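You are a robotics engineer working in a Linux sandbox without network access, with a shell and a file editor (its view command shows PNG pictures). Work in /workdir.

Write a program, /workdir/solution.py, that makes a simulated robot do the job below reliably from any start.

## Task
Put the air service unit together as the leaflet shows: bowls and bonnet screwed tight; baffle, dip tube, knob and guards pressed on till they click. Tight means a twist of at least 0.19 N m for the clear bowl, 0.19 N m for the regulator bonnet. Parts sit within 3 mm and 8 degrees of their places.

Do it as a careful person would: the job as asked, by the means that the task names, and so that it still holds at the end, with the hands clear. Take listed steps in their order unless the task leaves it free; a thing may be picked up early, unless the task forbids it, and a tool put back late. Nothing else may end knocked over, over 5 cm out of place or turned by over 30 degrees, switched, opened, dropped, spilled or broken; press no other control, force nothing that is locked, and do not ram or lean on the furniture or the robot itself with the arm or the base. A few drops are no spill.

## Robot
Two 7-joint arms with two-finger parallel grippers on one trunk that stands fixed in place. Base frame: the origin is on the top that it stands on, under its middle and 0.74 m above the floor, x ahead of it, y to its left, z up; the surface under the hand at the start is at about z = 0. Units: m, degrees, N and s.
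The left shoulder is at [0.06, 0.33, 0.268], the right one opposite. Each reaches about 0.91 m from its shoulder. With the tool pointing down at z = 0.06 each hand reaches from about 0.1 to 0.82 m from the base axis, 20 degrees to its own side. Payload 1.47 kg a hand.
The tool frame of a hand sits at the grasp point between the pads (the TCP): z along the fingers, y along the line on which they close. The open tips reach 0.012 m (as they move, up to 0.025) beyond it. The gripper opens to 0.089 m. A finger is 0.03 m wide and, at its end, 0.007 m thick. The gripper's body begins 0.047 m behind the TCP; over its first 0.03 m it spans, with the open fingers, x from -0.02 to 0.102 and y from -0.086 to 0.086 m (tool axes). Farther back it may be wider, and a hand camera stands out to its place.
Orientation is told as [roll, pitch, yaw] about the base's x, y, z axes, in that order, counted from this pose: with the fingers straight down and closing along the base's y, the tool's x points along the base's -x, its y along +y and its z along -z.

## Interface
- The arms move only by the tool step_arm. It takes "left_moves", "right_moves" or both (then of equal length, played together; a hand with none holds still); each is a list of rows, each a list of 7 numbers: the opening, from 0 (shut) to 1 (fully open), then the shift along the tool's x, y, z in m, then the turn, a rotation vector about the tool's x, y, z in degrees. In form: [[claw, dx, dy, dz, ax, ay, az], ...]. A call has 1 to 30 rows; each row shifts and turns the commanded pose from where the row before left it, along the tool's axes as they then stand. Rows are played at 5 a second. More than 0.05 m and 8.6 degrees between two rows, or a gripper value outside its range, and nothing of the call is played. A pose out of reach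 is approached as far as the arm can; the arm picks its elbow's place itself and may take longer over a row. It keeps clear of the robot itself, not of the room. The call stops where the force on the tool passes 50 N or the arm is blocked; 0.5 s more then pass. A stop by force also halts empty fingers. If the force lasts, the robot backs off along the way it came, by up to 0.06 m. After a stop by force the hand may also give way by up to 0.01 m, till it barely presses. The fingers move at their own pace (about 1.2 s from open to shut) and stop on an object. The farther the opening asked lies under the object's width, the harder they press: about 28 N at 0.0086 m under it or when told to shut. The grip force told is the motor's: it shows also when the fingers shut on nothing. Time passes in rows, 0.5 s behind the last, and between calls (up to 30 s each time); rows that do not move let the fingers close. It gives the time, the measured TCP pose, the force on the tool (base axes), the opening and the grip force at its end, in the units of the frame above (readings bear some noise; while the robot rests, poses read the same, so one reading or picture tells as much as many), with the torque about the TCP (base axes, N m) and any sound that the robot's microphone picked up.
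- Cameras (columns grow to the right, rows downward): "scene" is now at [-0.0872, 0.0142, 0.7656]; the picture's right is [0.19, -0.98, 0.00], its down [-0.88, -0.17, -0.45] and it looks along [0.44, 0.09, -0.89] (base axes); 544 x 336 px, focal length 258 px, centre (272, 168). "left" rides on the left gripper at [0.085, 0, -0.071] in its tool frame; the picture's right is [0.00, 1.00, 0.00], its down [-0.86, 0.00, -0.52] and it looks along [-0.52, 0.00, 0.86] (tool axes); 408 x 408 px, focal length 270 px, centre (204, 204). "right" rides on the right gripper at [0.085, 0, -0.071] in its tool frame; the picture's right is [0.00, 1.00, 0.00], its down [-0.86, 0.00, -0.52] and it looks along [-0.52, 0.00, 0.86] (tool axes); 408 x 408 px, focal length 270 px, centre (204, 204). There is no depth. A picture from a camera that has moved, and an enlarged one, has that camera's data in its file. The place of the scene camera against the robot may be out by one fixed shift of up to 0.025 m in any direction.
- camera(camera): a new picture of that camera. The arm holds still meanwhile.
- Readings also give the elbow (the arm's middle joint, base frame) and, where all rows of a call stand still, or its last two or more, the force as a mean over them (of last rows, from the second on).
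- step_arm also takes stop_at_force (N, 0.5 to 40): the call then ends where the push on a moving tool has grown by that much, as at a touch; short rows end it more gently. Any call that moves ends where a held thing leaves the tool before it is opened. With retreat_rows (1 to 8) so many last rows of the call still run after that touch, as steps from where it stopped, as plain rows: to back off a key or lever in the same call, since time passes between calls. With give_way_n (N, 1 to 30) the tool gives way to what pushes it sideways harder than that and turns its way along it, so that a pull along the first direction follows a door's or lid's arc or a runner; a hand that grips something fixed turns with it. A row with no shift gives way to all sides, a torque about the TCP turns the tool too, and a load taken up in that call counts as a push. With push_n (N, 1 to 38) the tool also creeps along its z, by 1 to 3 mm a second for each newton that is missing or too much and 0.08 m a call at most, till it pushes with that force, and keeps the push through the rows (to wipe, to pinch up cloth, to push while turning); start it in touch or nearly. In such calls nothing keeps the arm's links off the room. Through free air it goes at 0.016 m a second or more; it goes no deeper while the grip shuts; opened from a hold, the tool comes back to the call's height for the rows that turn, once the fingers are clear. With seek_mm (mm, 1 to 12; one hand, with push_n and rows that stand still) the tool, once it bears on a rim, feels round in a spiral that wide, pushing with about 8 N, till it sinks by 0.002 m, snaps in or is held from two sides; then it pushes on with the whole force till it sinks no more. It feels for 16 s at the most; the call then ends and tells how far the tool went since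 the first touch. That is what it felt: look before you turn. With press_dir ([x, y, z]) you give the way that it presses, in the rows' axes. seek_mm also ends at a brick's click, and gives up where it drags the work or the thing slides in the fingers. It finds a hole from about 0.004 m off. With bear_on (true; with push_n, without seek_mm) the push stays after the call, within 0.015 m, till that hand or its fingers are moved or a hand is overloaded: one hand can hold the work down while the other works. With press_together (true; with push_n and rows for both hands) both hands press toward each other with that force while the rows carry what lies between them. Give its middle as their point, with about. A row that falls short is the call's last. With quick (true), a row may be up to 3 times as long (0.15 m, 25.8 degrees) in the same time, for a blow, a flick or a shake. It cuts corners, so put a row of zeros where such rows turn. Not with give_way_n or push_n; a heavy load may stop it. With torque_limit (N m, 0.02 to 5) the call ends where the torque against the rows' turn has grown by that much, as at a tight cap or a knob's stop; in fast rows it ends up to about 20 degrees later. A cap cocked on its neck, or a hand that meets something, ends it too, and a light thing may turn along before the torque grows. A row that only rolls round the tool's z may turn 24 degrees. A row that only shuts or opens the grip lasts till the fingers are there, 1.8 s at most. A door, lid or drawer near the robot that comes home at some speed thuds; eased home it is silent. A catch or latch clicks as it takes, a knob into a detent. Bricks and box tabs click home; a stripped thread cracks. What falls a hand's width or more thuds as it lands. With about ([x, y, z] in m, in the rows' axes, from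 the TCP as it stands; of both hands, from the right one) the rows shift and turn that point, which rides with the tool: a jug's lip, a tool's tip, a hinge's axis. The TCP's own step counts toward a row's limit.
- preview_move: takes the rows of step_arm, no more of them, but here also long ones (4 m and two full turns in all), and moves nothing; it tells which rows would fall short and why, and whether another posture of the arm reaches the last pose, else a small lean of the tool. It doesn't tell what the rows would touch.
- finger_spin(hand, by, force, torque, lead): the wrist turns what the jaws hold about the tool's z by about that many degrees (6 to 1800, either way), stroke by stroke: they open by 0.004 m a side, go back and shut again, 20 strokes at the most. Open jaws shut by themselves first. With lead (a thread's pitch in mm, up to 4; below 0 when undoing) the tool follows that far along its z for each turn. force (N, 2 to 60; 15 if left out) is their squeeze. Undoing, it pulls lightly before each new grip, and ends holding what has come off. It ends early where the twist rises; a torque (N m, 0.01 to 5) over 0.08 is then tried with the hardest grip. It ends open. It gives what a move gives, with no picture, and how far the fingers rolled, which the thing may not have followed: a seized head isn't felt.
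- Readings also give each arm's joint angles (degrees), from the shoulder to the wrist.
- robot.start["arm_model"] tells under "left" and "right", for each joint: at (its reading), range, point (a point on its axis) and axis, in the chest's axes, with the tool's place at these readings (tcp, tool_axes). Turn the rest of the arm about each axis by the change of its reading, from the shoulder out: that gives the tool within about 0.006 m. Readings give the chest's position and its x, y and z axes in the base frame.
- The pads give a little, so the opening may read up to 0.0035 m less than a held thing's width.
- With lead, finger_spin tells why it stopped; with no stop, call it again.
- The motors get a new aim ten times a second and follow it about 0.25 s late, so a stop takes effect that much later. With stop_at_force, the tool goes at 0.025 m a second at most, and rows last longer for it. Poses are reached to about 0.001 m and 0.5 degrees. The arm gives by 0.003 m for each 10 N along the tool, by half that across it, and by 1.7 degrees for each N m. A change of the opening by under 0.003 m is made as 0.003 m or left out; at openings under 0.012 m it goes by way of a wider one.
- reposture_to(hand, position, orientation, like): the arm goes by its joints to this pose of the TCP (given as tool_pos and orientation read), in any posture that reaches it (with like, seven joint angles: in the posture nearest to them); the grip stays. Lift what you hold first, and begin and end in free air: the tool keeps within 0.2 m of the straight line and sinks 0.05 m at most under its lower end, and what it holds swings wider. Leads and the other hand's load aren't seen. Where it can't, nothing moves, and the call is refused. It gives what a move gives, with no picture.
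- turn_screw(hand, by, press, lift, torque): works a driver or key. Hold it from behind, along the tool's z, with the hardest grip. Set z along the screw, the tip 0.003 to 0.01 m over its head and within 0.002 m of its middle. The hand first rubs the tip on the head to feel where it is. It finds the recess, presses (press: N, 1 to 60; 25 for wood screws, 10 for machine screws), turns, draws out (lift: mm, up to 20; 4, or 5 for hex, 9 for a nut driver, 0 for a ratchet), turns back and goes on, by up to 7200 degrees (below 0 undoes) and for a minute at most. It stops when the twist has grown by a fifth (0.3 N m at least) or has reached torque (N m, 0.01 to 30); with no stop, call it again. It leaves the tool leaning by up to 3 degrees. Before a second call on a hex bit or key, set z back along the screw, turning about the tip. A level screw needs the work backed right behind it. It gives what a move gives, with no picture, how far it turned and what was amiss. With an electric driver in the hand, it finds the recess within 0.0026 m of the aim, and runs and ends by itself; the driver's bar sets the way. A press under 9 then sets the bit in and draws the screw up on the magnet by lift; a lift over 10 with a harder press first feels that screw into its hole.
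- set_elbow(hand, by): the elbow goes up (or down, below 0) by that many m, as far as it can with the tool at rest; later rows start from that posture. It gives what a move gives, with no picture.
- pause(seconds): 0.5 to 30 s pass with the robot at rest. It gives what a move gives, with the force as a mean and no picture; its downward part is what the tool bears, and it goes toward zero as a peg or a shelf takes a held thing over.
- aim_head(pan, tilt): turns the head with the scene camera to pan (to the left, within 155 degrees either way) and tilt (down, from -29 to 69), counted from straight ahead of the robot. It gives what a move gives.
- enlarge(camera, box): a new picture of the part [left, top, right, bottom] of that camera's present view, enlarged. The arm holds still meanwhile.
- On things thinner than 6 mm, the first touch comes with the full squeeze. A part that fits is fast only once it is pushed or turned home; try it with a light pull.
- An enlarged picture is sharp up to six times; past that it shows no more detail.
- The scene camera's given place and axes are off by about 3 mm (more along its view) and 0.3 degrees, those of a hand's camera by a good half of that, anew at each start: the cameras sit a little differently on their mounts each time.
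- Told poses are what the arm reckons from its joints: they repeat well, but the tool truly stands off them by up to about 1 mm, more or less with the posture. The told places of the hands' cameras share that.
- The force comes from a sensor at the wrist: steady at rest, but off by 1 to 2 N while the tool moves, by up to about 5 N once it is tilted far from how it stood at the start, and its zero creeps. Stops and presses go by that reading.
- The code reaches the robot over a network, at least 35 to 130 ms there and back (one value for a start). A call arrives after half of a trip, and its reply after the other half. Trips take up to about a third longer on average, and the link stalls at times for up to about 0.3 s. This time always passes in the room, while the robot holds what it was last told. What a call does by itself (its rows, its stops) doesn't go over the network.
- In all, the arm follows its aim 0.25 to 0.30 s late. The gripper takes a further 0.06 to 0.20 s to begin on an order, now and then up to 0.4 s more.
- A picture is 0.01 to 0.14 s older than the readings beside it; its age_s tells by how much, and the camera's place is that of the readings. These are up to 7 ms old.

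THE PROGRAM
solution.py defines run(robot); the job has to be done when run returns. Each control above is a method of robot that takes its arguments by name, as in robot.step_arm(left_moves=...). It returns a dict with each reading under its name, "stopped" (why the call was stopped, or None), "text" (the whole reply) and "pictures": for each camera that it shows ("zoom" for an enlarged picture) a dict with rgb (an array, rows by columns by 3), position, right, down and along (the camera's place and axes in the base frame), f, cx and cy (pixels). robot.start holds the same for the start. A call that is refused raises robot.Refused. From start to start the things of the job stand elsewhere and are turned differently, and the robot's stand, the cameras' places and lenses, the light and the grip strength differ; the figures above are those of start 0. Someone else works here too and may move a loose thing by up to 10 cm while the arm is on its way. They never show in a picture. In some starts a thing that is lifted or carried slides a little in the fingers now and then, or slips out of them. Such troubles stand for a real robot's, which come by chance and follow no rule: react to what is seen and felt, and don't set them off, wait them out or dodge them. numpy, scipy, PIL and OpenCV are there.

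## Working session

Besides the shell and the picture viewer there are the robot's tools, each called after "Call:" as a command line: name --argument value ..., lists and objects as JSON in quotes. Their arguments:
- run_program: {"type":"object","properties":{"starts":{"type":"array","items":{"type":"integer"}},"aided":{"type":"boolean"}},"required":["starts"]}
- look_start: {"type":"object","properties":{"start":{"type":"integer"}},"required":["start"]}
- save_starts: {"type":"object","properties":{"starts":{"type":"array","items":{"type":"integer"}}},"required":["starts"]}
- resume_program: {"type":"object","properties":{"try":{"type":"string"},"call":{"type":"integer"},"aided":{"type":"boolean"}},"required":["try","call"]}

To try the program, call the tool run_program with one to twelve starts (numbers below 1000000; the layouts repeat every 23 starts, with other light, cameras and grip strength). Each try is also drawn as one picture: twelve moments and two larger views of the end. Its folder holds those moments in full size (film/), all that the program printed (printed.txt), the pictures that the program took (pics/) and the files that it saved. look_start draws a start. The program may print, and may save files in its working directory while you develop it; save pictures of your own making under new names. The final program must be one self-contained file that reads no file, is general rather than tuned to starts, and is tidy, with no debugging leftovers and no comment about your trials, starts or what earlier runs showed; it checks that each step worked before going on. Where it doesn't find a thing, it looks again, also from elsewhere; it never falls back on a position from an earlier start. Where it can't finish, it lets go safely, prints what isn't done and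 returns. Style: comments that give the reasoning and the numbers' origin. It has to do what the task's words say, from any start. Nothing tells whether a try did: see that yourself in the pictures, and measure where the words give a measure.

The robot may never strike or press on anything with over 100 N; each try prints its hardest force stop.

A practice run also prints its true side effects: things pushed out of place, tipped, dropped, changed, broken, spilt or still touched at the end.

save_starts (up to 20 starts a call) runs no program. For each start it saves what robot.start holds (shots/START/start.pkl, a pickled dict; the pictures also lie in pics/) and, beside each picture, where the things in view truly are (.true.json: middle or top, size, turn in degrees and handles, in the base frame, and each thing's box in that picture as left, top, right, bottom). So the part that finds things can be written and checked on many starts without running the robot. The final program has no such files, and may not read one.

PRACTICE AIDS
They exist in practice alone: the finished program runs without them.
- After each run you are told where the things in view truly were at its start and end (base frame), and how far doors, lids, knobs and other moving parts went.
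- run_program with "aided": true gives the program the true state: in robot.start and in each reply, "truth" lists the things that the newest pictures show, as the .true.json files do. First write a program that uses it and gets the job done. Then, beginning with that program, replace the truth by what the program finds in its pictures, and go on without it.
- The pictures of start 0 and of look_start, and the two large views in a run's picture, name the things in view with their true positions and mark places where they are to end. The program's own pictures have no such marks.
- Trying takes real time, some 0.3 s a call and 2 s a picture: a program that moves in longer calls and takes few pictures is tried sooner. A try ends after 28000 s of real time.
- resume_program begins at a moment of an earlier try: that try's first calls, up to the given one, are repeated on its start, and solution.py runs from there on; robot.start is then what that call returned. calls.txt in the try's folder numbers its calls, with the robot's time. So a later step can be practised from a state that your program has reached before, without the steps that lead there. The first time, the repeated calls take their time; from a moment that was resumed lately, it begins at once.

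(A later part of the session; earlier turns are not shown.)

```bash
cd /workdir && cat src/40_room.py src/65_bench.py src/70_plan.py dev/log.py
```

```text
# ---------------------------------------------------------------- the bench

# The unit's stations lie on a row 88.5 mm apart; each is a turned boss on a block 56 mm high.
STATION_Y = dict(filter=0.0885, regulator=0.0, oiler=-0.0885)
STATION_SHAPES = dict(
    filter=Shape((18.3, 56), (18.3, 65.5), (17.8, 66), (4, 66), (4, 118), (2.7, 119.5)),
    regulator=Shape((25, 56), (25, 72), (20.8, 72), (20.8, 81.3), (20.1, 82)),
    oiler=Shape((18.3, 56), (18.3, 65.5), (17.8, 66), (3, 66), (3, 79.3), (1.8, 80.5)))
# The bright faces that mark the stations in a picture: their height and the radii of their rims.
RIMS = dict(filter=(0.066, [0.0177]), oiler=(0.066, [0.0177]), regulator=(0.082, [0.01975, 0.00925]))
BLOCK_TOP = 0.056
PLATE = np.array([0.040, 0.151, 0.006])
LEAFLET_LEAN, LEAFLET_HALF_WIDTH, LEAFLET_LENGTH = 26.0, 0.21, 0.296
TABLE = Box((-2, -2, -1), (2, 2, 0))
# The robot's own mast: its foot, the bracket on it and the pole that leans back.
MAST = [Rod((0, 0, 0), (0, 0, 0.092), 0.048), Box((-0.115, -0.028, 0.088), (0.071, 0.028, 0.115)),
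        Rod((-0.01, 0, 0.11), (-0.2, 0, 0.72), 0.024), Box((-0.22, -0.07, 0.69), (-0.04, 0.07, 0.86))]


class Room:
    """The unit, the bench round it and the parts on it. The unit's axes have their origin under
    the regulator, x toward the leaflet and y toward the filter."""

    def __init__(self, origin, axes):
        self.origin, self.axes, self.parts = origin, axes, []
        self.leaflet = np.array([0.166, 0.025, 0.0])   # middle of its lower edge, in the unit's axes
        self.mat = np.array([[-0.43, -0.6], [0.39, 0.6]])   # walls stand on its far and left edges

    def place(self, points):
        return self.origin + np.asarray(points, float) @ self.axes.T

    def local(self, points):
        return (points - self.origin) @ self.axes

    def station(self, name):
        return self.place([0, STATION_Y[name], 0])

    def box(self, low, high):
        return Box(low, high, self.origin, self.axes)

    def unit_solids(self):
        solids = [self.box(PLATE * [-1, -1, 0], PLATE), self.box((-0.031, -0.122, 0), (0.031, 0.122, 0.056)),
                  self.box((-0.011, -0.140, 0), (0.011, 0.140, 0.042)),       # air ports
                  self.box((-0.047, -0.015, 0.010), (0, 0.015, 0.042))]       # gauge
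        for name, shape in STATION_SHAPES.items():
            solids += shape.solids(self.station(name), Z)
        return solids

    def fixed_solids(self):
        """The unit with what has been fitted to it, and the leaflet with its prop."""
        solids = self.unit_solids() + [
            Box((0, -LEAFLET_HALF_WIDTH, 0), (0.08, LEAFLET_HALF_WIDTH, LEAFLET_LENGTH),
                self.place(self.leaflet), self.axes @ turn(Y, LEAFLET_LEAN)),
            self.box(self.leaflet + [0.05, -LEAFLET_HALF_WIDTH, 0], self.leaflet + [0.22, LEAFLET_HALF_WIDTH, 0.1])]
        return solids + [solid for part in self.parts if part.fitted for solid in part.solids()]

    def loose(self, skip=None):
        """The parts that are known to lie on the mat."""
        return [part for part in self.parts if part is not skip and part.base is not None and not (part.hand or part.fitted)]

    def at_hand(self, kind):
        return [part for part in self.loose() if part.kind is kind]

    def solids(self, skip=None):
        """All that an arm must keep off, the table's top aside."""
        (_, right), (back, left) = self.mat
        return self.fixed_solids() + [solid for part in self.loose(skip) for solid in part.solids()] + [
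            self.box((back, -2, -1), (2, 2, 2)), self.box((-2, left, -1), (2, 2, 2)),
            # The next bench, with someone else's small parts and leaflet on it.
            self.box((-0.4, -2, 0), (back, right - 0.03, 0.08)), self.box((0.08, -2, 0), (back, right - 0.1, 0.33))]

    def rim_centre(self, name):
        return self.station(name) + RIMS[name][0] * Z

    def rim_edges(self, name, pitch):
        """Points and tangents of a station's bright rims."""
        spokes = np.vstack([radius * circle(Z, max(16, int(2 * np.pi * radius / pitch))) for radius in RIMS[name][1]])
        return self.rim_centre(name) + spokes, np.cross(Z, spokes) / np.linalg.norm(spokes, axis=1, keepdims=True)


def polygon_edges(corners, pitch):
    """Points and tangents along a chain of corners."""
    points, tangents = [], []
    for a, b in zip(corners[:-1], corners[1:]):
        points.append(spaced(a, b, max(3, int(norm(b - a) / pitch)))[1:-1])
        tangents.append(np.tile(unit(b - a), (len(points[-1]), 1)))
    return np.vstack(points), np.vstack(tangents)


class Bench:
    """The robot at its bench: finds the unit, sets the cameras right and parks the hands."""

    def __init__(self, robot):
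        self.link = Link(robot)
        self.hands = left, right = Hand(self.link, "left"), Hand(self.link, "right")
        left.other, right.other = right, left
        self.room = None

    def find_unit(self):
        picture = Picture(self.link.reply["pictures"]["scene"])
        for pan, tilt in ((None, None), (0, 60), (25, 55), (-25, 55)):
            if pan is not None:
                self.link.call("aim_head", pan=pan, tilt=tilt)
                picture = self.link.picture("scene")
            match, origin, axes = guess_unit(picture)
            room = Room(origin, axes)
            box = picture.box_round(room.box((-0.06, -0.175, 0), (0.06, 0.175, 0.08)).points())
            origin, room.axes, share = fit_unit(room, self.link.picture("scene", box=box), 0.02)
            log("unit", match, origin, axes[0], share)
            if match > 0.5 and share > 0.45:
                room.origin = flat(origin)   # a height found here is the head camera's own error
                self.room = self.hands[0].room = self.hands[1].room = room
                return
        raise Trouble("the unit is not to be seen")

    def park(self, hand):
        """Hold the hand high at its own end of the bench, looking down on it."""
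        if hand.parked is None:
            side = -hand.chain.mirror
            y = np.clip(self.room.origin[1] + side * 0.36, -0.5, 0.5)
            spots = [(x, y - side * inward, 0.40) for inward in (0, 0.05, 0.1) for x in (0.36, 0.44)]
            hand.go(np.array(spots), [leaning(0, 0)] * len(spots), costs=0.15 * np.arange(len(spots)))
            hand.parked = hand.posture
        elif np.abs(hand.posture - hand.parked).max() > 4:
            hand.travel(hand.parked)

    def calibrate(self, hand):
        """Sight the stations from all sides and from several heights. The sides are counted from
        the arm's bearing, which keeps the last joint off its ends."""
        room, bearing = self.room, unit(flat(self.room.origin - hand.chain.points[0]))
        self.park(hand.other)
        for _ in range(2):
            sightings = []
            for above, yaw, height in (("regulator", 135, 0.25), ("filter", 90, 0.18), ("oiler", 45, 0.15),
                                       ("regulator", -45, 0.16), ("filter", -90, 0.22), ("oiler", -135, 0.18)):
                facings = [frame(-Z, turn(Z, yaw * hand.chain.mirror + off) @ bearing) for off in (0, 25, -25)]
                hand.go([room.station(above) + height * Z] * 3, facings, costs=(0, 0.5, 0.5), swings=(0, -25, 25))
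                self.link.call("pause", seconds=0.5)   # the arm settles by some tenths of a millimetre
                if not sightings:
                    origin, room.axes, _ = fit_unit(room, hand.look(room.unit_solids()[0].points()), 0.035)
                    room.origin = flat(origin)
                for name in STATION_Y:
                    round_rim = room.rim_centre(name) + 0.028 * circle(Z, 12)
                    if hand.view().visible(round_rim, hand.fingers()).all():
                        picture = hand.look(round_rim)
                        sightings.append((name, picture, sight_station(room, name, picture)))
            sightings = [sighting for sighting in sightings if sighting[2] is not None]
            if len(sightings) >= 6:
                hand.fix, worst = adjust_camera(room, sightings)
                log("calibrate", hand.side, len(sightings), hand.fix[:3] * 1000, np.degrees(hand.fix[3:]), room.origin * 1000, room.axes[0], worst * 1000)
                if worst < 2 * MM:
                    hand.stations = {name: room.station(name) for name in STATION_Y}
                    return
        raise Trouble(f"the {hand.side} camera can't make out the unit")


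# ---------------------------------------------------------------- planning grips

MARGIN = 0.014   # the fingers come down this much wider than what they are to take
LEANS = range(-45, 76, 15)   # of the hand; with its camera low it can lean less
YAWS = range(0, 360, 15)


def slanted(degrees):
    """In the tool's axes, the direction that leans that far from the wrist toward the camera."""
    return np.array([math.sin(math.radians(degrees)), 0, -math.cos(math.radians(degrees))])


@dataclass
class Grip:
    """A part's foot and axis in the tool's axes, the width between the pads, and how sure it is."""
    base: np.ndarray
    axis: np.ndarray
    gap: float
    cost: float = 0.0

    def tool_at(self, base, axes):
        return base - axes @ self.base


def upright_grip(kind):
    gap = 2 * kind.shape.widest(kind.hold, kind.shape.height)
    return Grip((tip_reach(gap) + kind.hold) * Z, -Z, gap)


@cache
def pad_places(kind, slant):
    """Grips with the part's axis at this slant, surest first. The pads have to bear on a good
    length of the widest thing between them, also when they land 1.5 mm off."""
    shape, axis, error = kind.shape, slanted(slant), 1.5 * MM
    levels = np.arange(0.5 * MM, shape.height, MM)
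    radii, across = shape.radius_at(levels), np.linspace(-1, 1, 9)
    spine = levels[:, None] * axis
    section = (spine[:, None] + (radii[:, None] * across)[..., None] * slanted(slant + 90)).reshape(-1, 3)
    thickness = (radii[:, None] * np.sqrt(1 - across ** 2)).ravel()
    low, high = spine.min(0) - 0.012, spine.max(0) + 0.03
    grips = []
    for x in np.arange(low[0], high[0] - 0.016, 2 * MM):
        for z in np.arange(low[2], high[2], MM):
            half = thickness[(np.abs(section[:, 0] - x) < 0.015 + error) & (section[:, 2] < z + error)].max(initial=0)
            borne = ((radii > half - 0.3 * MM) & (np.abs(spine[:, 0] - x) < 0.015 - error)
                     & (spine[:, 2] < z - error) & (spine[:, 2] > z - 0.03))
            if borne.sum() >= 5:
                centre = spine[borne].mean(0)
                cost = (6 / borne.sum() + abs(centre[0] - x) * 20 + norm(centre - shape.bulk * axis) * 10
                        + max(0, 0.010 - (z - centre[2])) * 40)
                grips.append(Grip(np.array([-x, 0, tip_reach(2 * half) - z]), axis, round(2 * half, 4), cost))
    return sorted(grips, key=lambda grip: grip.cost)


@cache
def lowest(gap, lean):
    """How far under the TCP the gripper reaches; all but the fingers are to keep 8 mm more."""
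    balls = gripper_balls(gap)
    return -(balls[:, :3] @ slanted(lean) - balls[:, 3] - np.where(balls[:, 2] < -0.04, 0.008, 0)).min()


@cache
def find_grips(kind, slant, leans):
    """The surest grips at this slant, at least 15 mm apart, that keep off the table at each of the
    hand's leans, and from which the open hand can rise without touching the part."""
    found = []
    for grip in pad_places(kind, slant):
        heights = [kind.shape.lift(turn(Y, slant - lean) @ Z) - grip.base @ slanted(lean) for lean in leans]
        if (all(height - lowest(grip.gap, lean) > MM for height, lean in zip(heights, leans))
                and all(abs((grip.base - other.base) @ grip.axis) > 0.015 for other in found)):
            balls = gripper_balls(min(grip.gap + MARGIN, FULL_GAP))
            way = np.array([balls[:, :3] + rise * slanted(lean) for lean in leans for rise in np.linspace(0, HOVER, 10)])
            if (distance_to(kind.shape.solids(grip.base, grip.axis), way) - balls[:, 3]).min() > 0.004:
                found.append(grip)
    return [grip for grip in found if grip.cost < found[0].cost + 0.7]


@dataclass
class Pick:
    """One way to take a part. If `lean_down` is not None, it is to be put down again at that lean."""
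    cost: float
    part: Part
    hand: Hand
    grip: Grip
    lean: float
    axes: np.ndarray
    posture: np.ndarray
    end: tuple
    lean_down: float = None


class Planner:
    """Finds how to get a part into the upright grip. One that lies, or that can't be reached from
    straight above, is first taken with a leaning hand and stood on a free spot."""

    def __init__(self, room, hands):
        self.room, self.hands = room, hands

    def picks(self, part, base, axis, grip, lean, hands):
        """The best way for each hand to take the part in this pose, with this grip and lean."""
        if abs(axis[2]) > 0.99:
            yaws = YAWS
        else:
            toward_camera = (leaning(lean, 0) @ grip.axis)[0] > 0
            yaws = [math.degrees(math.atan2(axis[1], axis[0])) + (0 if toward_camera else 180)]
        axes, solids = np.array([leaning(lean, yaw) for yaw in yaws]), self.room.solids(part)
        positions, balls, found = grip.tool_at(base, axes), gripper_balls(min(grip.gap + MARGIN, FULL_GAP)), []
        for hand in hands:
            # It counts against a pick if something would stand between the camera and the part.
            sight = np.linspace(positions + axes @ hand.camera[0], base + axis * part.shape.height / 2, 20)
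            blind = distance_to(solids, sight).min(0) < 0.008
            ways = [(cost + blind[k], k, posture) for cost, k, posture in hand.approaches(positions, axes, balls, solids)]
            for cost, k, posture in sorted(ways, key=lambda way: way[0])[:1]:
                found.append(Pick(cost + grip.cost, part, hand, grip, lean, axes[k], posture, (base, axis)))
        return found

    def changes(self, part, base, axis, tilts, hands):
        """Ways to take the part from this pose such that it can be put down at one of the tilts."""
        kind, found = part.kind, []
        ends = [(base, axis)]
        if kind.reversible and abs(axis[2]) < 0.99:
            ends.append((base + kind.shape.height * axis, -axis))
        for base, axis in ends:
            now = round(angle(axis, Z))
            for lean in LEANS:
                for slant in {lean + now, lean - now}:
                    for lean_down in {(slant + sign * tilt + 180) % 360 - 180 for tilt in tilts for sign in (1, -1)}:
                        for grip in find_grips(kind, slant, (lean, lean_down)) if -50 < lean_down < 80 else []:
                            for pick in self.picks(part, base, axis, grip, lean, hands):
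                                pick.cost += (lean ** 2 + lean_down ** 2) / 6000
                                pick.lean_down = lean_down
                                found.append(pick)
        return sorted(found, key=lambda pick: pick.cost)

    def free_spots(self, part, near, count=14):
        """Spots on the mat with room round them, near a point and spread out."""
        (front, right), (back, left) = self.room.mat
        spots = self.room.place(np.mgrid[front + 0.2:back - 0.1:0.02, right + 0.1:left - 0.1:0.02, 0:1].reshape(3, -1).T)
        columns = spots[:, None] + np.array([0.005, 0.05, 0.1])[:, None] * Z
        feet = [Rod(flat(hand.chain.points[0]), hand.chain.points[1], 0.1) for hand in self.hands]
        space = distance_to(self.room.solids(part) + self.hands[0].robot_solids() + feet, columns, 0.11).min(1)
        cost = np.linalg.norm(spots - flat(near), axis=1) * 3 + (0.11 - space) * 25 + 99 * (space < part.shape.radius + 0.02)
        chosen = []
        for k in np.argsort(cost):
            if len(chosen) < count and cost[k] < 99 and all(norm(spots[k] - spots[other]) > 0.07 for other in chosen):
                chosen.append(k)
        return spots[chosen], cost[chosen]

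    def put_down(self, part, hand, grip, lean, near):
        """Ways to put the part down at this lean so that it can be taken further from there, best
        first: the tool's position, axes and posture HOVER above the spot."""
        spots, costs = self.free_spots(part, near)
        axes = np.array([leaning(lean, yaw) for yaw in YAWS[::2]] * len(spots))
        spots, costs = (np.repeat(values, len(YAWS[::2]), 0) for values in (spots, costs))
        directions = axes @ grip.axis
        bases = spots + part.shape.lift(directions[0]) * Z - directions * [1, 1, 0] * part.shape.height / 2
        positions = bases - axes @ grip.base
        held = part.shape.surface(grip.base, grip.axis, 10).reshape(-1, 3)
        balls = np.vstack([gripper_balls(min(grip.gap + MARGIN, FULL_GAP)), np.hstack([held, np.full((len(held), 1), 0.012)])])
        ways = sorted(hand.approaches(positions, axes, balls, self.room.solids(part)), key=lambda way: way[0] + costs[way[1]])
        totals = {}
        for cost, k, posture in ways:
            best = min((total for total, _ in totals.values()), default=math.inf)
            # No onward pick costs less than nothing, and 1 is as good as a leaning one gets.
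            if k not in totals and len(totals) < 10 and best > cost + costs[k] + 1:
                onward = self.onward(part, bases[k], directions[k])
                totals[k] = cost + costs[k] + (onward[0].cost if onward else math.inf), posture
        return [(positions[k] + HOVER * Z, axes[k], totals[k][1]) for k in sorted(totals, key=lambda k: totals[k][0])
                if totals[k][0] < math.inf]

    def onward(self, part, base, axis):
        """The picks that bring a part in this pose nearer to the upright grip."""
        now = angle(axis, Z)
        if now < 20:
            return sorted(self.picks(part, base, Z, upright_grip(part.kind), 0, self.hands), key=lambda pick: pick.cost)
        tilts = [0] if now < 160 else [tilt for tilt in part.kind.rests if 0 < tilt < 180]
        return self.changes(part, base, axis, tilts, self.hands)

    def plan(self, parts):
        """The best pick among these like parts."""
        for last_resort in (False, True):
            # Where no onward pick is free, the part is just carried to a better spot.
            picks = [pick for part in parts for pick in
                     (self.changes(part, part.base, part.axis, [round(angle(part.axis, Z))], self.hands) if last_resort
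                      else self.onward(part, part.base, part.axis))]
            for pick in sorted(picks, key=lambda pick: pick.cost + (pick.lean_down is not None))[:6]:
                if pick.lean_down is None or self.put_down(pick.part, pick.hand, pick.grip, pick.lean_down, pick.end[0]):
                    return pick
        raise Trouble(f"no way to take the {parts[0].kind.name}")


import pickle, time
def _fmt(a):
    if isinstance(a, (np.ndarray, list, tuple)):
        try: return str(np.round(np.array(a, float), 4 if np.abs(np.array(a, float)).max() < 1.01 else 2).tolist())
        except Exception: return str(a)
    if isinstance(a, (float, np.floating)): return '%.4f' % a
    return str(a)
_CALLS = [0]
def log(*a):
    with open('log.txt', 'a') as f: _print('#%d' % _CALLS[0], ' '.join(_fmt(x) for x in a), file=f)
_call = Link.call
def _counted(self, control, **k):
    _CALLS[0] += 1
    try: r = _call(self, control, **k)
    except Trouble as t:
        _CALLS[0] -= 1; log('REFUSED', t, _fmt(k.get('position')), _fmt(k.get('orientation')), _fmt(k.get('like'))); raise
    ex = [l for l in r['text'].split('\n') if not l.startswith(('left_', 'right_', 'chest', 'head', 'clock', 'left joints allow', 'right joints allow')) and 'cx and cy' not in l]
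    if control not in ('camera', 'enlarge') and (ex or r['stopped']):
        s = k.get('hand') or ('left' if 'left_moves' in k else 'right')
        log('   ~', control, r['clock'], r[s + '_tool_pos'], 'F', r[s + '_force'], 'gap', r[s + '_finger_gap'], (r['stopped'] or '').replace('the force on the tool changed by as much as was asked','FORCE').replace('the commanded pose now','cmd').replace('; cmd lies on the row\'s line, as far along as the tool got','').replace('stopped in row','row')[:230], [e[:330] for e in ex if e != r['stopped']])
    return r
Link.call = _counted
_LINK = [None]
_init = Link.__init__
def _init2(self, robot):
    _init(self, robot); _LINK[0] = self
Link.__init__ = _init2
def truth(part):
    tr = _LINK[0].reply.get('truth')
    if tr:
        for t in (tr['things'] if isinstance(tr, dict) else tr):
            if np.linalg.norm(np.array(t['centre'][:2]) - part.base[:2]) < 0.03 and part.kind.name.split()[-1] in t['name']: log('   TRUE', t['name'], np.array(t['centre']) * 1000, np.array(t['foot_top_z']) * 1000, t['tilt'], t['yaw'])
def keep(picture, part, hand):
    from PIL import Image
    Image.fromarray(picture.rgb).save('k%03d.jpg' % _CALLS[0], quality=92)
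def save_state(f):
    if not hasattr(f, 'room') or f.room is None: return
    pickle.dump(dict(origin=f.room.origin, axes=f.room.axes, hands=[dict(fix=h.fix, stations=h.stations, parked=h.parked, aim=h.aim, lean_down=h.lean_down, opening=h.opening, camera=h.camera, lens=(h.lens.f, h.lens.middle, h.lens.size), chain=h.chain.__dict__) for h in f.hands],
        parts=[dict(kind=p.kind.name, base=p.base, axis=p.axis, fitted=p.fitted, marks=p.marks and p.marks.__dict__, hand=p.hand and p.hand.side, grip=p.grip and p.grip.__dict__) for p in f.room.parts]), open('state%03d.pkl' % _CALLS[0], 'wb'))
def load_state(robot, path, start):
    first = pickle.load(open('/workdir/shots/%d/start.pkl' % start, 'rb')); s = pickle.load(open('/workdir/runs/' + path + '.pkl', 'rb'))
    now = robot.start
    class R: start = first
    f = Fitter(R); f.link.robot = robot; f.link.reply = {**first, **now}
    _CALLS[0] = int(path.split('state')[-1])
    f.room = Room(s['origin'], s['axes']); f.planner = Planner(f.room, f.hands)
    for h, d in zip(f.hands, s['hands']):
        h.room, h.fix, h.stations, h.parked, h.aim, h.opening = f.room, d['fix'], d['stations'], d['parked'], d['aim'], d['opening']
    for h, d in zip(f.hands, s['hands']): h.lean_down = d.get('lean_down')
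    K = {k.name: k for k in globals().values() if isinstance(k, Kind)}
    for d in s['parts']:
        p = Part(K[d['kind']]); p.base, p.axis, p.fitted = d['base'], d['axis'], d['fitted']
        if d.get('marks'): p.marks = GripMarks.__new__(GripMarks); p.marks.__dict__ = d['marks']
        if d['hand']: p.hand = f.hands[d['hand'] == 'right']; p.hand.part = p; p.grip = Grip(**d['grip'])
        f.room.parts.append(p)
    return f
def show(r):
    log('TEXT', [l for l in r['text'].split('\n') if not l.startswith(('left_', 'right_', 'chest', 'head', 'left joints allow', 'right joints allow'))], [k for k in r if not k.startswith(('left_', 'right_'))])
def true_in_hand(hand):
    tr = _LINK[0].reply.get('truth'); part = hand.part
    if not tr: return ''
    pos, ax = hand.pose; mid = pos + ax @ (part.grip.base + part.grip.axis * part.shape.height / 2)
    ts = [t for t in (tr['things'] if isinstance(tr, dict) else tr) if _isa(t, part.kind) and norm(np.array(t['centre']) - mid) < 0.04]
    if not ts: return 'TRUE?'
    t = min(ts, key=lambda t: norm(np.array(t['centre']) - mid))
    return 'TRUE %s tilt %s/%.0f' % (_fmt(((np.array(t['centre']) - mid) @ ax * 1000).round(1) + 0.0), t['tilt'], angle(ax @ part.grip.axis, Z))
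def keep_blob(picture, blob, free, mat, hand):
    pickle.dump(dict(told=dict(position=picture.eye, right=picture.axes[:, 0], down=picture.axes[:, 1], along=picture.axes[:, 2], f=picture.f, cx=picture.middle[0], cy=picture.middle[1], rgb=picture.rgb),
        blob=np.packbits(blob), free=np.packbits(free), mat=np.packbits(mat), boxes=[s.__dict__ for s in hand.fingers()], truth=_LINK[0].reply.get('truth')), open('b%03d.pkl' % _CALLS[0], 'wb'))
def _things():
    tr = _LINK[0].reply.get('truth')
    return [] if not tr else tr['things'] if isinstance(tr, dict) else tr
def _isa(t, kind): return TRUE_NAMES.get(t['name']) == kind.name
TRUE_NAMES={'swirl ring':'swirl ring','filter element':'filter element','filter baffle':'baffle','dip tube':'dip tube','poppet spring':'poppet spring','brass poppet':'poppet','regulator diaphragm':'diaphragm','main spring':'main spring','spring button':'spring button','regulator bonnet':'bonnet','regulator knob':'knob','clear bowl':'bowl','bowl guard':'guard'}
def true_at(step, seat):
    return ' '.join('TRUE %s z%s tilt %s' % (_fmt((np.array(t['centre'][:2]) - seat[:2]) * 1000 + 1e-9), _fmt(np.array(t['foot_top_z']) * 1000), t['tilt']) for t in _things() if _isa(t, step.kind) and norm(np.array(t['centre'][:2]) - seat[:2]) < 0.04)
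def keep_seat(picture, step, seat, hand):
    pickle.dump(dict(told=dict(position=picture.eye, right=picture.axes[:, 0], down=picture.axes[:, 1], along=picture.axes[:, 2], f=picture.f, cx=picture.middle[0], cy=picture.middle[1], rgb=picture.rgb),
        step=STEPS.index(step), seat=seat, boxes=[s.__dict__ for s in hand.fingers()], true=true_at(step, seat)), open('s%03d.pkl' % _CALLS[0], 'wb'))
_print = print
def print(*a, **k):
    if not _CALLS[0]: return _print(*a, **k)
    log('!!', *a); _print('#%d' % _CALLS[0], *a, flush=True)
def steps(f, which):
    for s in which: f.complete(s)
    for h in f.hands: f.park(h)
_run = run
def run(robot):
    try: _run(robot)
    except Exception as e:
        import traceback; log(traceback.format_exc()); print('ENDED BY', repr(e))
```

Call:
run_program --starts '[0,1,2,4,5,6]' --aided true

```text
start 0: the program ran to its end; ended at 186 s after 160 calls; force stops 0; side effects: su element is still touched; picture: runs/026_start0/film.png
truly, at the start (base frame, m): swirl ring middle [0.286, 0.38, 0.005], turned 99.0 degrees; poppet spring middle [0.278, 0.201, 0.008], turned -73.0 degrees; regulator diaphragm middle [0.434, -0.113, 0.01], turned 49.0 degrees; main spring middle [0.255, -0.09, 0.018], turned 69.0 degrees; spring button middle [0.274, 0.043, 0.006], turned -44.0 degrees; filter baffle middle [0.364, 0.392, 0.009], turned 163.0 degrees; clear bowl middle [0.235, 0.109, 0.022], turned -171.0 degrees; bowl guard middle [0.394, 0.494, 0.026], turned -119.0 degrees; clear bowl middle [0.101, 0.158, 0.022], turned 54.0 degrees; bowl guard middle [0.237, 0.297, 0.026], turned -9.0 degrees; regulator bonnet middle [0.582, -0.138, 0.021], turned -88.0 degrees; regulator knob middle [0.094, -0.085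, 0.011], turned -171.0 degrees; dip tube middle [0.462, 0.136, 0.009], turned 97.0 degrees; leaflet middle [0.61, 0.165, 0.133], turned -90.0 degrees
truly, at the end (base frame, m): swirl ring middle [0.348, 0.228, 0.071], turned 20.0 degrees; filter element middle [0.151, 0.409, 0.105], turned 122.0 degrees; brass poppet middle [0.34, -0.265, 0.009], turned -104.0 degrees; regulator diaphragm middle [0.434, -0.113, 0.01], turned 49.0 degrees; main spring middle [0.255, -0.09, 0.018], turned 69.0 degrees; spring button middle [0.274, 0.043, 0.006], turned -44.0 degrees; filter baffle middle [0.364, 0.392, 0.009], turned 163.0 degrees; clear bowl middle [0.235, 0.109, 0.022], turned -171.0 degrees; bowl guard middle [0.394, 0.494, 0.026], turned -119.0 degrees; clear bowl middle [0.101, 0.158, 0.022], turned 54.0 degrees; bowl guard middle [0.237, 0.297, 0.026], turned -9.0 degrees; regulator bonnet middle [0.582, -0.138, 0.021], turned -88.0 degrees; regulator knob middle [0.094, -0.085, 0.011], turned -171.0 degrees; dip tube middle [0.462, 0.136, 0.009], turned 97.0 degrees
#131 filter element: the filter element is not where it was
#149 filter element: the left hand can't get where it should
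#150 filter element: the left hand can't get where it should
#151 filter element: the left hand can't get where it should
#152 filter element: the left hand can't get where it should
#153 filter element: the left hand can't get where it should
#154 filter element: the left hand can't get where it should
#155 filter element: the left hand can't get where it should
#156 filter element: the left hand can't get where it should
#157 filter element: the left hand can't get where it should
#158 filter element: the left hand can't get where it should
#159 filter element: the left hand can't get where it should
#160 ENDED BY Trouble('gave up on the filter element')

start 1: the program ran to its end; ended at 1172 s after 660 calls; force stops 0; side effects: none; picture: runs/026_start1/film.png
truly, at the start (base frame, m): swirl ring middle [0.444, 0.126, 0.005], turned 136.0 degrees; filter element middle [0.231, 0.245, 0.017], turned -8.0 degrees; poppet spring middle [0.49, -0.34, 0.008], turned -66.0 degrees; brass poppet middle [0.368, -0.414, 0.009], turned 42.0 degrees; regulator diaphragm middle [0.261, 0.074, 0.01], turned 53.0 degrees; main spring middle [0.11, -0.014, 0.018], turned -66.0 degrees; spring button middle [0.423, -0.122, 0.006], turned -125.0 degrees; filter baffle middle [0.386, 0.337, 0.009], turned 111.0 degrees; clear bowl middle [0.419, 0.024, 0.022], turned 75.0 degrees; bowl guard middle [0.472, 0.22, 0.026], turned -63.0 degrees; clear bowl middle [0.234, -0.068, 0.022], turned -67.0 degrees; bowl guard middle [0.237, 0.17, 0.026], turned -128.0 degrees; regulator knob middle [0.431, -0.25, 0.011], turned -159.0 degrees; dip tube middle [0.427, -0.344, 0.009], turned -119.0 degrees; leaflet middle [0.627, -0.06, 0.133], turned -90.0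 degrees
truly, at the end (base frame, m): filter baffle middle [0.348, 0.028, 0.119], turned 111.0 degrees; clear bowl middle [0.348, -0.148, 0.106], turned -132.0 degrees; bowl guard middle [0.348, 0.028, 0.088], turned 119.0 degrees; clear bowl middle [0.348, 0.028, 0.106], turned -29.0 degrees; bowl guard middle [0.348, -0.148, 0.088], turned 109.0 degrees; regulator bonnet middle [0.348, -0.06, 0.11], turned 144.0 degrees; regulator knob middle [0.348, -0.06, 0.145], turned -99.0 degrees; dip tube middle [0.348, -0.148, 0.096], turned 105.0 degrees
#597 guard: something is in the way of the guard

start 2: the program ran to its end; ended at 1143 s after 663 calls; force stops 0; side effects: none; picture: runs/026_start2/film.png
truly, at the start (base frame, m): swirl ring middle [0.136, 0.213, 0.005], turned -44.0 degrees; filter element middle [0.282, -0.032, 0.017], turned -115.0 degrees; poppet spring middle [0.344, -0.194, 0.008], turned -20.0 degrees; brass poppet middle [0.435, -0.031, 0.009], turned -40.0 degrees; regulator diaphragm middle [0.109, -0.13, 0.01], turned 117.0 degrees; main spring middle [0.384, -0.326, 0.018], turned -172.0 degrees; spring button middle [0.329, -0.476, 0.006], turned -101.0 degrees; filter baffle middle [0.265, 0.229, 0.009], turned 142.0 degrees; clear bowl middle [0.228, 0.333, 0.022], turned 105.0 degrees; bowl guard middle [0.422, 0.186, 0.026], turned -12.0 degrees; clear bowl middle [0.16, -0.013, 0.022], turned 60.0 degrees; bowl guard middle [0.459, 0.384, 0.026], turned 18.0 degrees; regulator bonnet middle [0.243, -0.322, 0.021], turned 69.0 degrees; regulator knob middle [0.422, -0.183, 0.011], turned -39.0 degrees; dip tube middle [0.456, -0.377, 0.009], turned -113.0 degrees; leaflet middle [0.627, -0.01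, 0.133], turned -90.0 degrees
truly, at the end (base frame, m): filter baffle middle [0.348, 0.078, 0.119], turned 131.0 degrees; clear bowl middle [0.348, -0.098, 0.106], turned 146.0 degrees; bowl guard middle [0.348, -0.098, 0.088], turned 44.0 degrees; clear bowl middle [0.348, 0.078, 0.106], turned 9.0 degrees; bowl guard middle [0.348, 0.078, 0.088], turned 151.0 degrees; regulator bonnet middle [0.348, -0.01, 0.11], turned -164.0 degrees; regulator knob middle [0.348, -0.01, 0.145], turned 6.0 degrees; dip tube middle [0.348, -0.098, 0.096], turned -174.0 degrees
#177 baffle: the baffle does not go down
#508 bowl: things are not where they seemed to be

start 4: the program ran to its end; ended at 1192 s after 638 calls; force stops 1, the hardest at 50 N; side effects: none; picture: runs/026_start4/film.png
truly, at the start (base frame, m): swirl ring middle [0.457, 0.374, 0.005], turned -6.0 degrees; filter element middle [0.225, 0.021, 0.017], turned 47.0 degrees; poppet spring middle [0.265, 0.175, 0.008], turned -53.0 degrees; regulator diaphragm middle [0.141, -0.156, 0.01], turned -132.0 degrees; main spring middle [0.327, -0.203, 0.018], turned 45.0 degrees; spring button middle [0.426, -0.116, 0.006], turned 12.0 degrees; filter baffle middle [0.429, 0.231, 0.009], turned 1.0 degrees; clear bowl middle [0.467, 0.072, 0.022], turned 22.0 degrees; bowl guard middle [0.349, 0.392, 0.026], turned -171.0 degrees; clear bowl middle [0.13, 0.014, 0.022], turned -6.0 degrees; bowl guard middle [0.256, 0.285, 0.026], turned -153.0 degrees; regulator bonnet middle [0.35, -0.331, 0.021], turned 159.0 degrees; regulator knob middle [0.473, -0.2, 0.011], turned 35.0 degrees; dip tube middle [0.532, -0.324, 0.009], turned -136.0 degrees; leaflet middle [0.627, 0.04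, 0.133], turned -90.0 degrees
truly, at the end (base frame, m): 
#165 dip tube: the dip tube is not where it was
#335 bonnet: things are not where they seemed to be

start 5: the program ran to its end; ended at 384 s after 349 calls; force stops 0; side effects: service leaflet is still touched; picture: runs/026_start5/film.png
truly, at the start (base frame, m): swirl ring middle [0.209, -0.187, 0.005], turned -78.0 degrees; filter element middle [0.245, 0.372, 0.017], turned -37.0 degrees; regulator diaphragm middle [0.024, -0.232, 0.01], turned 82.0 degrees; main spring middle [0.385, -0.109, 0.018], turned 130.0 degrees; spring button middle [0.306, -0.324, 0.006], turned -58.0 degrees; filter baffle middle [0.372, -0.03, 0.009], turned -8.0 degrees; clear bowl middle [0.063, 0.211, 0.022], turned -115.0 degrees; bowl guard middle [0.369, 0.323, 0.026], turned -159.0 degrees; clear bowl middle [0.094, -0.048, 0.022], turned 103.0 degrees; bowl guard middle [0.199, 0.155, 0.026], turned 144.0 degrees; regulator knob middle [0.407, -0.168, 0.011], turned 171.0 degrees; dip tube middle [0.367, -0.251, 0.009], turned 40.0 degrees; leaflet middle [0.556, -0.091, 0.133], turned -88.0 degrees
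truly, at the end (base frame, m): swirl ring middle [0.298, 0.078, 0.071], turned -48.0 degrees; poppet spring middle [0.149, -0.16, 0.008], turned -30.0 degrees; brass poppet middle [0.245, -0.301, 0.009], turned -89.0 degrees; regulator diaphragm middle [0.024, -0.232, 0.01], turned 82.0 degrees; main spring middle [0.385, -0.109, 0.018], turned 130.0 degrees; spring button middle [0.306, -0.324, 0.006], turned -58.0 degrees; filter baffle middle [0.298, 0.078, 0.119], turned 6.0 degrees; clear bowl middle [0.063, 0.211, 0.022], turned -115.0 degrees; bowl guard middle [0.369, 0.323, 0.026], turned -159.0 degrees; clear bowl middle [0.094, -0.048, 0.022], turned 103.0 degrees; bowl guard middle [0.199, 0.155, 0.026], turned 144.0 degrees; regulator bonnet middle [0.192, -0.452, 0.021], turned 45.0 degrees; regulator knob middle [0.407, -0.168, 0.011], turned 171.0 degrees; dip tube middle [0.429, -0.312, 0.009], turned -77.0 degrees; leaflet middle [0.577, -0.092, 0.133], turned -82.0 degrees
#217 dip tube: the fingers met something on the way to the dip tube
#229 dip tube: the fingers met something on the way to the dip tube
#241 dip tube: the fingers met something on the way to the dip tube
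#253 dip tube: the fingers met something on the way to the dip tube
#265 dip tube: the fingers met something on the way to the dip tube
#277 dip tube: the fingers met something on the way to the dip tube
#289 dip tube: the fingers met something on the way to the dip tube
#301 dip tube: the fingers met something on the way to the dip tube
#313 dip tube: the fingers met something on the way to the dip tube
#325 dip tube: the fingers met something on the way to the dip tube
#337 dip tube: the fingers met something on the way to the dip tube
#349 dip tube: the fingers met something on the way to the dip tube
#349 ENDED BY Trouble('gave up on the dip tube')

start 6: the program ran to its end; ended at 1310 s after 729 calls; force stops 0; side effects: none; picture: runs/026_start6/film.png
truly, at the start (base frame, m): swirl ring middle [0.216, 0.072, 0.005], turned -161.0 degrees; filter element middle [0.392, 0.044, 0.017], turned -73.0 degrees; poppet spring middle [0.367, -0.431, 0.008], turned 122.0 degrees; brass poppet middle [0.224, -0.1, 0.009], turned -60.0 degrees; regulator diaphragm middle [0.371, -0.515, 0.01], turned 104.0 degrees; main spring middle [0.212, -0.328, 0.018], turned -72.0 degrees; spring button middle [0.194, -0.265, 0.006], turned -62.0 degrees; filter baffle middle [0.142, 0.143, 0.009], turned -151.0 degrees; clear bowl middle [0.199, -0.165, 0.022], turned 121.0 degrees; bowl guard middle [0.285, 0.407, 0.026], turned -106.0 degrees; clear bowl middle [0.087, -0.144, 0.022], turned 56.0 degrees; bowl guard middle [0.31, 0.16, 0.026], turned -103.0 degrees; regulator bonnet middle [0.279, -0.408, 0.021], turned 125.0 degrees; regulator knob middle [0.328, -0.318, 0.011], turned 63.0 degrees; dip tube middle [0.414, -0.127, 0.009],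 turned -159.0 degrees; leaflet middle [0.568, -0.141, 0.133], turned -89.0 degrees
truly, at the end (base frame, m): filter baffle middle [0.298, -0.022, 0.119], turned -151.0 degrees; clear bowl middle [0.298, -0.198, 0.106], turned -26.0 degrees; bowl guard middle [0.298, -0.198, 0.088], turned 180.0 degrees; clear bowl middle [0.298, -0.022, 0.106], turned -24.0 degrees; bowl guard middle [0.298, -0.022, 0.088], turned -46.0 degrees; regulator bonnet middle [0.298, -0.11, 0.11], turned 13.0 degrees; regulator knob middle [0.298, -0.11, 0.145], turned 139.0 degrees; dip tube middle [0.298, -0.198, 0.096], turned -143.0 degrees
#97 swirl ring: the swirl ring is not where it was
#182 baffle: the baffle does not go down
```

```bash
cd /workdir; tail -42 runs/026_start0/log.txt | cut -c1-260; echo ------; grep -n "" runs/026_start5/log.txt | sed -n '/#19[0-9]/,/#23[0-9]/p' | cut -c1-330 | head -40
```

```text
#111 gripped swirl ring 33.5000 34.0000 22.3 [0.0463, -0.2952, -0.3151] [-0.3, -0.3, 0.5]
#114 in hand swirl ring 1225 0.8890 0.4537 0.0000 33.5000 TRUE [-0.4, 0.6, -0.3] tilt 0/0
#116 in hand swirl ring 1225 0.7624 0.5321 0.0000 33.5000 TRUE [0.1, 0.4, 0.5] tilt 0/0
#119    ~ step_arm 115.8000 [0.3487, 0.2284, 0.093] F [-0.8, -0.1, 0.6] gap 0.0335 row 6 (left hand): FORCE []
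#119 lowered swirl ring [0.4239, -0.365, 0.0815] [-0.8, -0.1, 0.6] [0.04, -0.07, 0.01]
#123 sits swirl ring [0.58, -0.69, 1.54] 0.9101 TRUE [-0.3296, -0.6723] z[66.0, 76.0] tilt 0
#123 plan filter element left 0.6629 -30 -30 [10.75, 0.0, 30.57] 26.0000 [-33.14, -17.81, 0.0, 153.44, -9.37, 73.33, -13.16]
#127 second look [0.2062, 0.4693, 0.017] 0.0214 0.9537 0.0000 filter element [0.2053, 0.4688, 0.0] [0.0, 0.0, 1.0]
#128 measure filter element [-1.18, -0.42, 0.0] 0.0000 0.9894 [205.04, 468.83, 0.0]
#130 measure filter element [9.75, 0.88, 0.0] 0.0000 0.0283 [214.79, 469.71, 0.0]
#131 !! filter element: the filter element is not where it was
#136 identify [0.144, 0.4074, 0.01] 0.0298 0.9731 0.0000 filter element [0.1521, 0.4095, 0.0] [0.0, 0.0, 1.0]
#136 plan filter element left 1.1131 -30 -30 [10.75, 0.0, 30.57] 26.0000 [-42.93, -34.97, 0.0, 165.72, 1.04, 79.25, 1.57]
#140 second look [0.1521, 0.4095, 0.017] 0.0214 0.9507 0.1683 filter element [0.1519, 0.4093, 0.0] [0.0, 0.0, 1.0]
#141 measure filter element [-0.4336, -0.425, 0.0] 0.0000 1.0000 [151.67, 409.11, 0.0]
#143 measure filter element [-0.3148, -0.1303, 0.0] 0.0000 1.0000 [151.36, 408.98, 0.0]
#145 gripped filter element 25.5000 26.0000 23.4 [0.3189, -0.1, -0.6461] [-0.5, -0.4, 0.3]
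#148 in hand filter element 892 0.4450 0.9115 -3.2777 25.5000 TRUE [2.1, -0.6, 2.4] tilt 0/0
#149 slid filter element
#149 !! filter element: the left hand can't get where it should
#150 !! filter element: the left hand can't get where it should
#151 !! filter element: the left hand can't get where it should
#152 !! filter element: the left hand can't get where it should
#153 !! filter element: the left hand can't get where it should
#154 !! filter element: the left hand can't get where it should
#155 !! filter element: the left hand can't get where it should
#156 !! filter element: the left hand can't get where it should
#157 !! filter element: the left hand can't get where it should
#158 !! filter element: the left hand can't get where it should
#159 !! filter element: the left hand can't get where it should
#160 Traceback (most recent call last):
  File "solution.py", line 2045, in run
    try: _run(robot)
         ~~~~^^^^^^^
  File "solution.py", line 1954, in run
    fitter.complete(step)
    ~~~~~~~~~~~~~~~^^^^^^
  File "solution.py", line 1947, in complete
    raise Trouble(f"gave up on the {step.kind.name}")
<run_path>.Trouble: gave up on the filter element

#160 !! ENDED BY Trouble('gave up on the filter element')
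------
74:#194 second look [0.367, -0.25, 0.009] 0.0316 0.9436 0.0000 dip tube [0.3439, -0.2701, 0.0111] [0.7623, 0.6434, -0.0698]
75:#195 measure dip tube [-0.342, -0.722, 0.0] 0.1174 0.9767 [343.83, -270.13, 11.08]
76:#197 measure dip tube [0.2022, 0.0874, 0.0] 0.0247 0.9639 [344.04, -270.04, 11.08]
77:#199 gripped dip tube 20.0000 20.0000 22.6 [-0.9988, -0.2574, -0.7407] [0.5, 0.2, -0.1]
78:#202 in hand dip tube 610 1.0147 0.3902 0.0000 20.0000 TRUE [0.1, 0.5, -0.4] tilt 94/94
79:#205 identify [0.4859, -0.2566, 0.01] 0.0604 0.7662 0.5064 bowl [0.491, -0.3031, 0.022] [-0.0377, 0.9993, 0.0]
80:#207    ~ step_arm 242.8000 [0.4045, -0.3099, 0.0264] F [0.2, -0.2, 0.1] gap 0.0197 row 20 (right hand): FORCE []
81:#207 put down dip tube [0.2038, -0.0767, -0.6241] [0.2, -0.2, 0.1] TRUE [0.2, 0.0, -0.6] tilt 94/94
82:#209 plan dip tube right 2.3284 -30 64 [-38.45, 0.0, 45.75] 14.0000 [2.2, 17.75, 0.0, 111.72, 1.22, 80.51, 1.87]
83:#213 identify [0.5017, -0.2341, 0.01] 0.0242 0.4938 0.5374 spring button [0.5039, -0.2377, 0.013] [0.9998, 0.0207, 0.0]
84:#214 second look [0.4288, -0.31, 0.009] 0.0316 0.9550 0.0000 dip tube [0.3991, -0.3117, 0.0111] [0.9975, 0.0075, -0.0698]
85:#215 measure dip tube [0.18, -1.92, 0.0] 0.6435 0.9862 [399.08, -311.77, 11.08]
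86:#216    ~ step_arm 251.9000 [0.4548, -0.3102, 0.1221] F [-3.1, -0.9, 4.3] gap 0.0275 row 3 (right hand): FORCE []
87:#217 !! dip tube: the fingers met something on the way to the dip tube
88:#221 identify [0.4259, -0.3115, 0.01] 0.0354 0.9392 0.0000 dip tube [0.3989, -0.3116, 0.0111] [0.9975, 0.0076, -0.0698]
89:#221 plan dip tube right 2.3807 -30 64 [-38.45, 0.0, 45.75] 14.0000 [2.22, 17.75, 0.0, 111.72, 0.91, 80.52, 1.39]
90:#225 identify [0.5026, -0.2373, 0.01] 0.0302 0.4865 0.5349 spring button [0.5153, -0.2406, 0.013] [-0.9969, 0.0792, 0.0]
91:#226 second look [0.4288, -0.3113, 0.009] 0.0316 0.9542 0.0000 dip tube [0.3989, -0.3117, 0.0111] [0.9975, 0.0078, -0.0698]
92:#227 measure dip tube [0.0378, -0.0858, 0.0] 0.0099 0.9862 [398.93, -311.64, 11.08]
93:#228    ~ step_arm 264.0000 [0.4572, -0.3108, 0.1224] F [-1.1, -0.3, 3.0] gap 0.0275 row 3 (right hand): FORCE []
94:#229 !! dip tube: the fingers met something on the way to the dip tube
95:#233 identify [0.4258, -0.3114, 0.01] 0.0354 0.9345 0.0000 dip tube [0.399, -0.3115, 0.0111] [0.9975, 0.0105, -0.0698]
```

```bash
cd /workdir && grep -n -B12 -A12 "50 N\|passed\|overload" runs/026_start4/log.txt | cut -c1-400 | head -70
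```

```text
268-#611 measure guard [0.1901, -0.0435, 0.0] 0.0000 1.0000 [278.39, 300.17, 0.0]
269-#613 measure guard [0.1316, -0.1805, 0.0] 0.0000 0.9913 [278.53, 299.99, 0.0]
270-#615 gripped guard 50.8000 51.2000 27.4 [-0.4263, 0.2058, 0.4649] [0.9, 0.5, 0.6]
271-#618 in hand guard 1490 0.9153 0.5544 0.0000 50.8000 
272-#621 in hand guard 1490 0.9673 0.5973 0.0000 50.8000 
273-#624    ~ step_arm 1168.6000 [0.3485, -0.048, 0.1207] F [0.6, 0.6, 0.8] gap 0.0508 row 29 (right hand): FORCE []
274-#624 lowered guard [0.4105, 0.3528, -0.389] [0.6, 0.6, 0.8] [-0.1, 0.12, 0.02]
275-#628 sits guard [0.0368, 0.6527, 0.1562] 0.9506 
276-#632    ~ step_arm 1183.2000 [0.3482, -0.048, 0.1453] F [0.7, 0.6, 1.2] gap 0.0448 row 6 (right hand): FORCE []
277-#632 touch [0.07, 0.37, 1.29] False 0.0448
278-#633    ~ step_arm 1186.0000 [0.3485, -0.0479, 0.144] F [-3.5, -4.0, 14.6] gap 0.0440  ['heard: snap']
279-#633 press 14 [0.3723, 0.4749, -0.0071] [-3.5, -4.0, 14.6] [0.0, -0.1, -30.2] 0.0440
280:#634    ~ step_arm 1187.2000 [0.3484, -0.0478, 0.1472] F [0.4, 0.9, 1.0] gap 0.0440 row 3 (right hand): the force on the tool passed its limit at 50 N (the readings are from after the stop); the commanded pose is now the measured one ['stops so far: 1, the hardest at 50 N']
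281:#635    ~ step_arm 1188.6000 [0.3483, -0.048, 0.147] F [0.8, 0.8, 0.3] gap 0.0883  ['stops so far: 1, the hardest at 50 N']
282-#636 sits guard [0.1576, 0.5492, 0.5935] 0.9366 
283:#637    ~ reposture_to 1191.7000 [0.3598, -0.3279, 0.4004] F [0.9, 0.9, 0.1] gap 0.0883  ['stops so far: 1, the hardest at 50 N']
```

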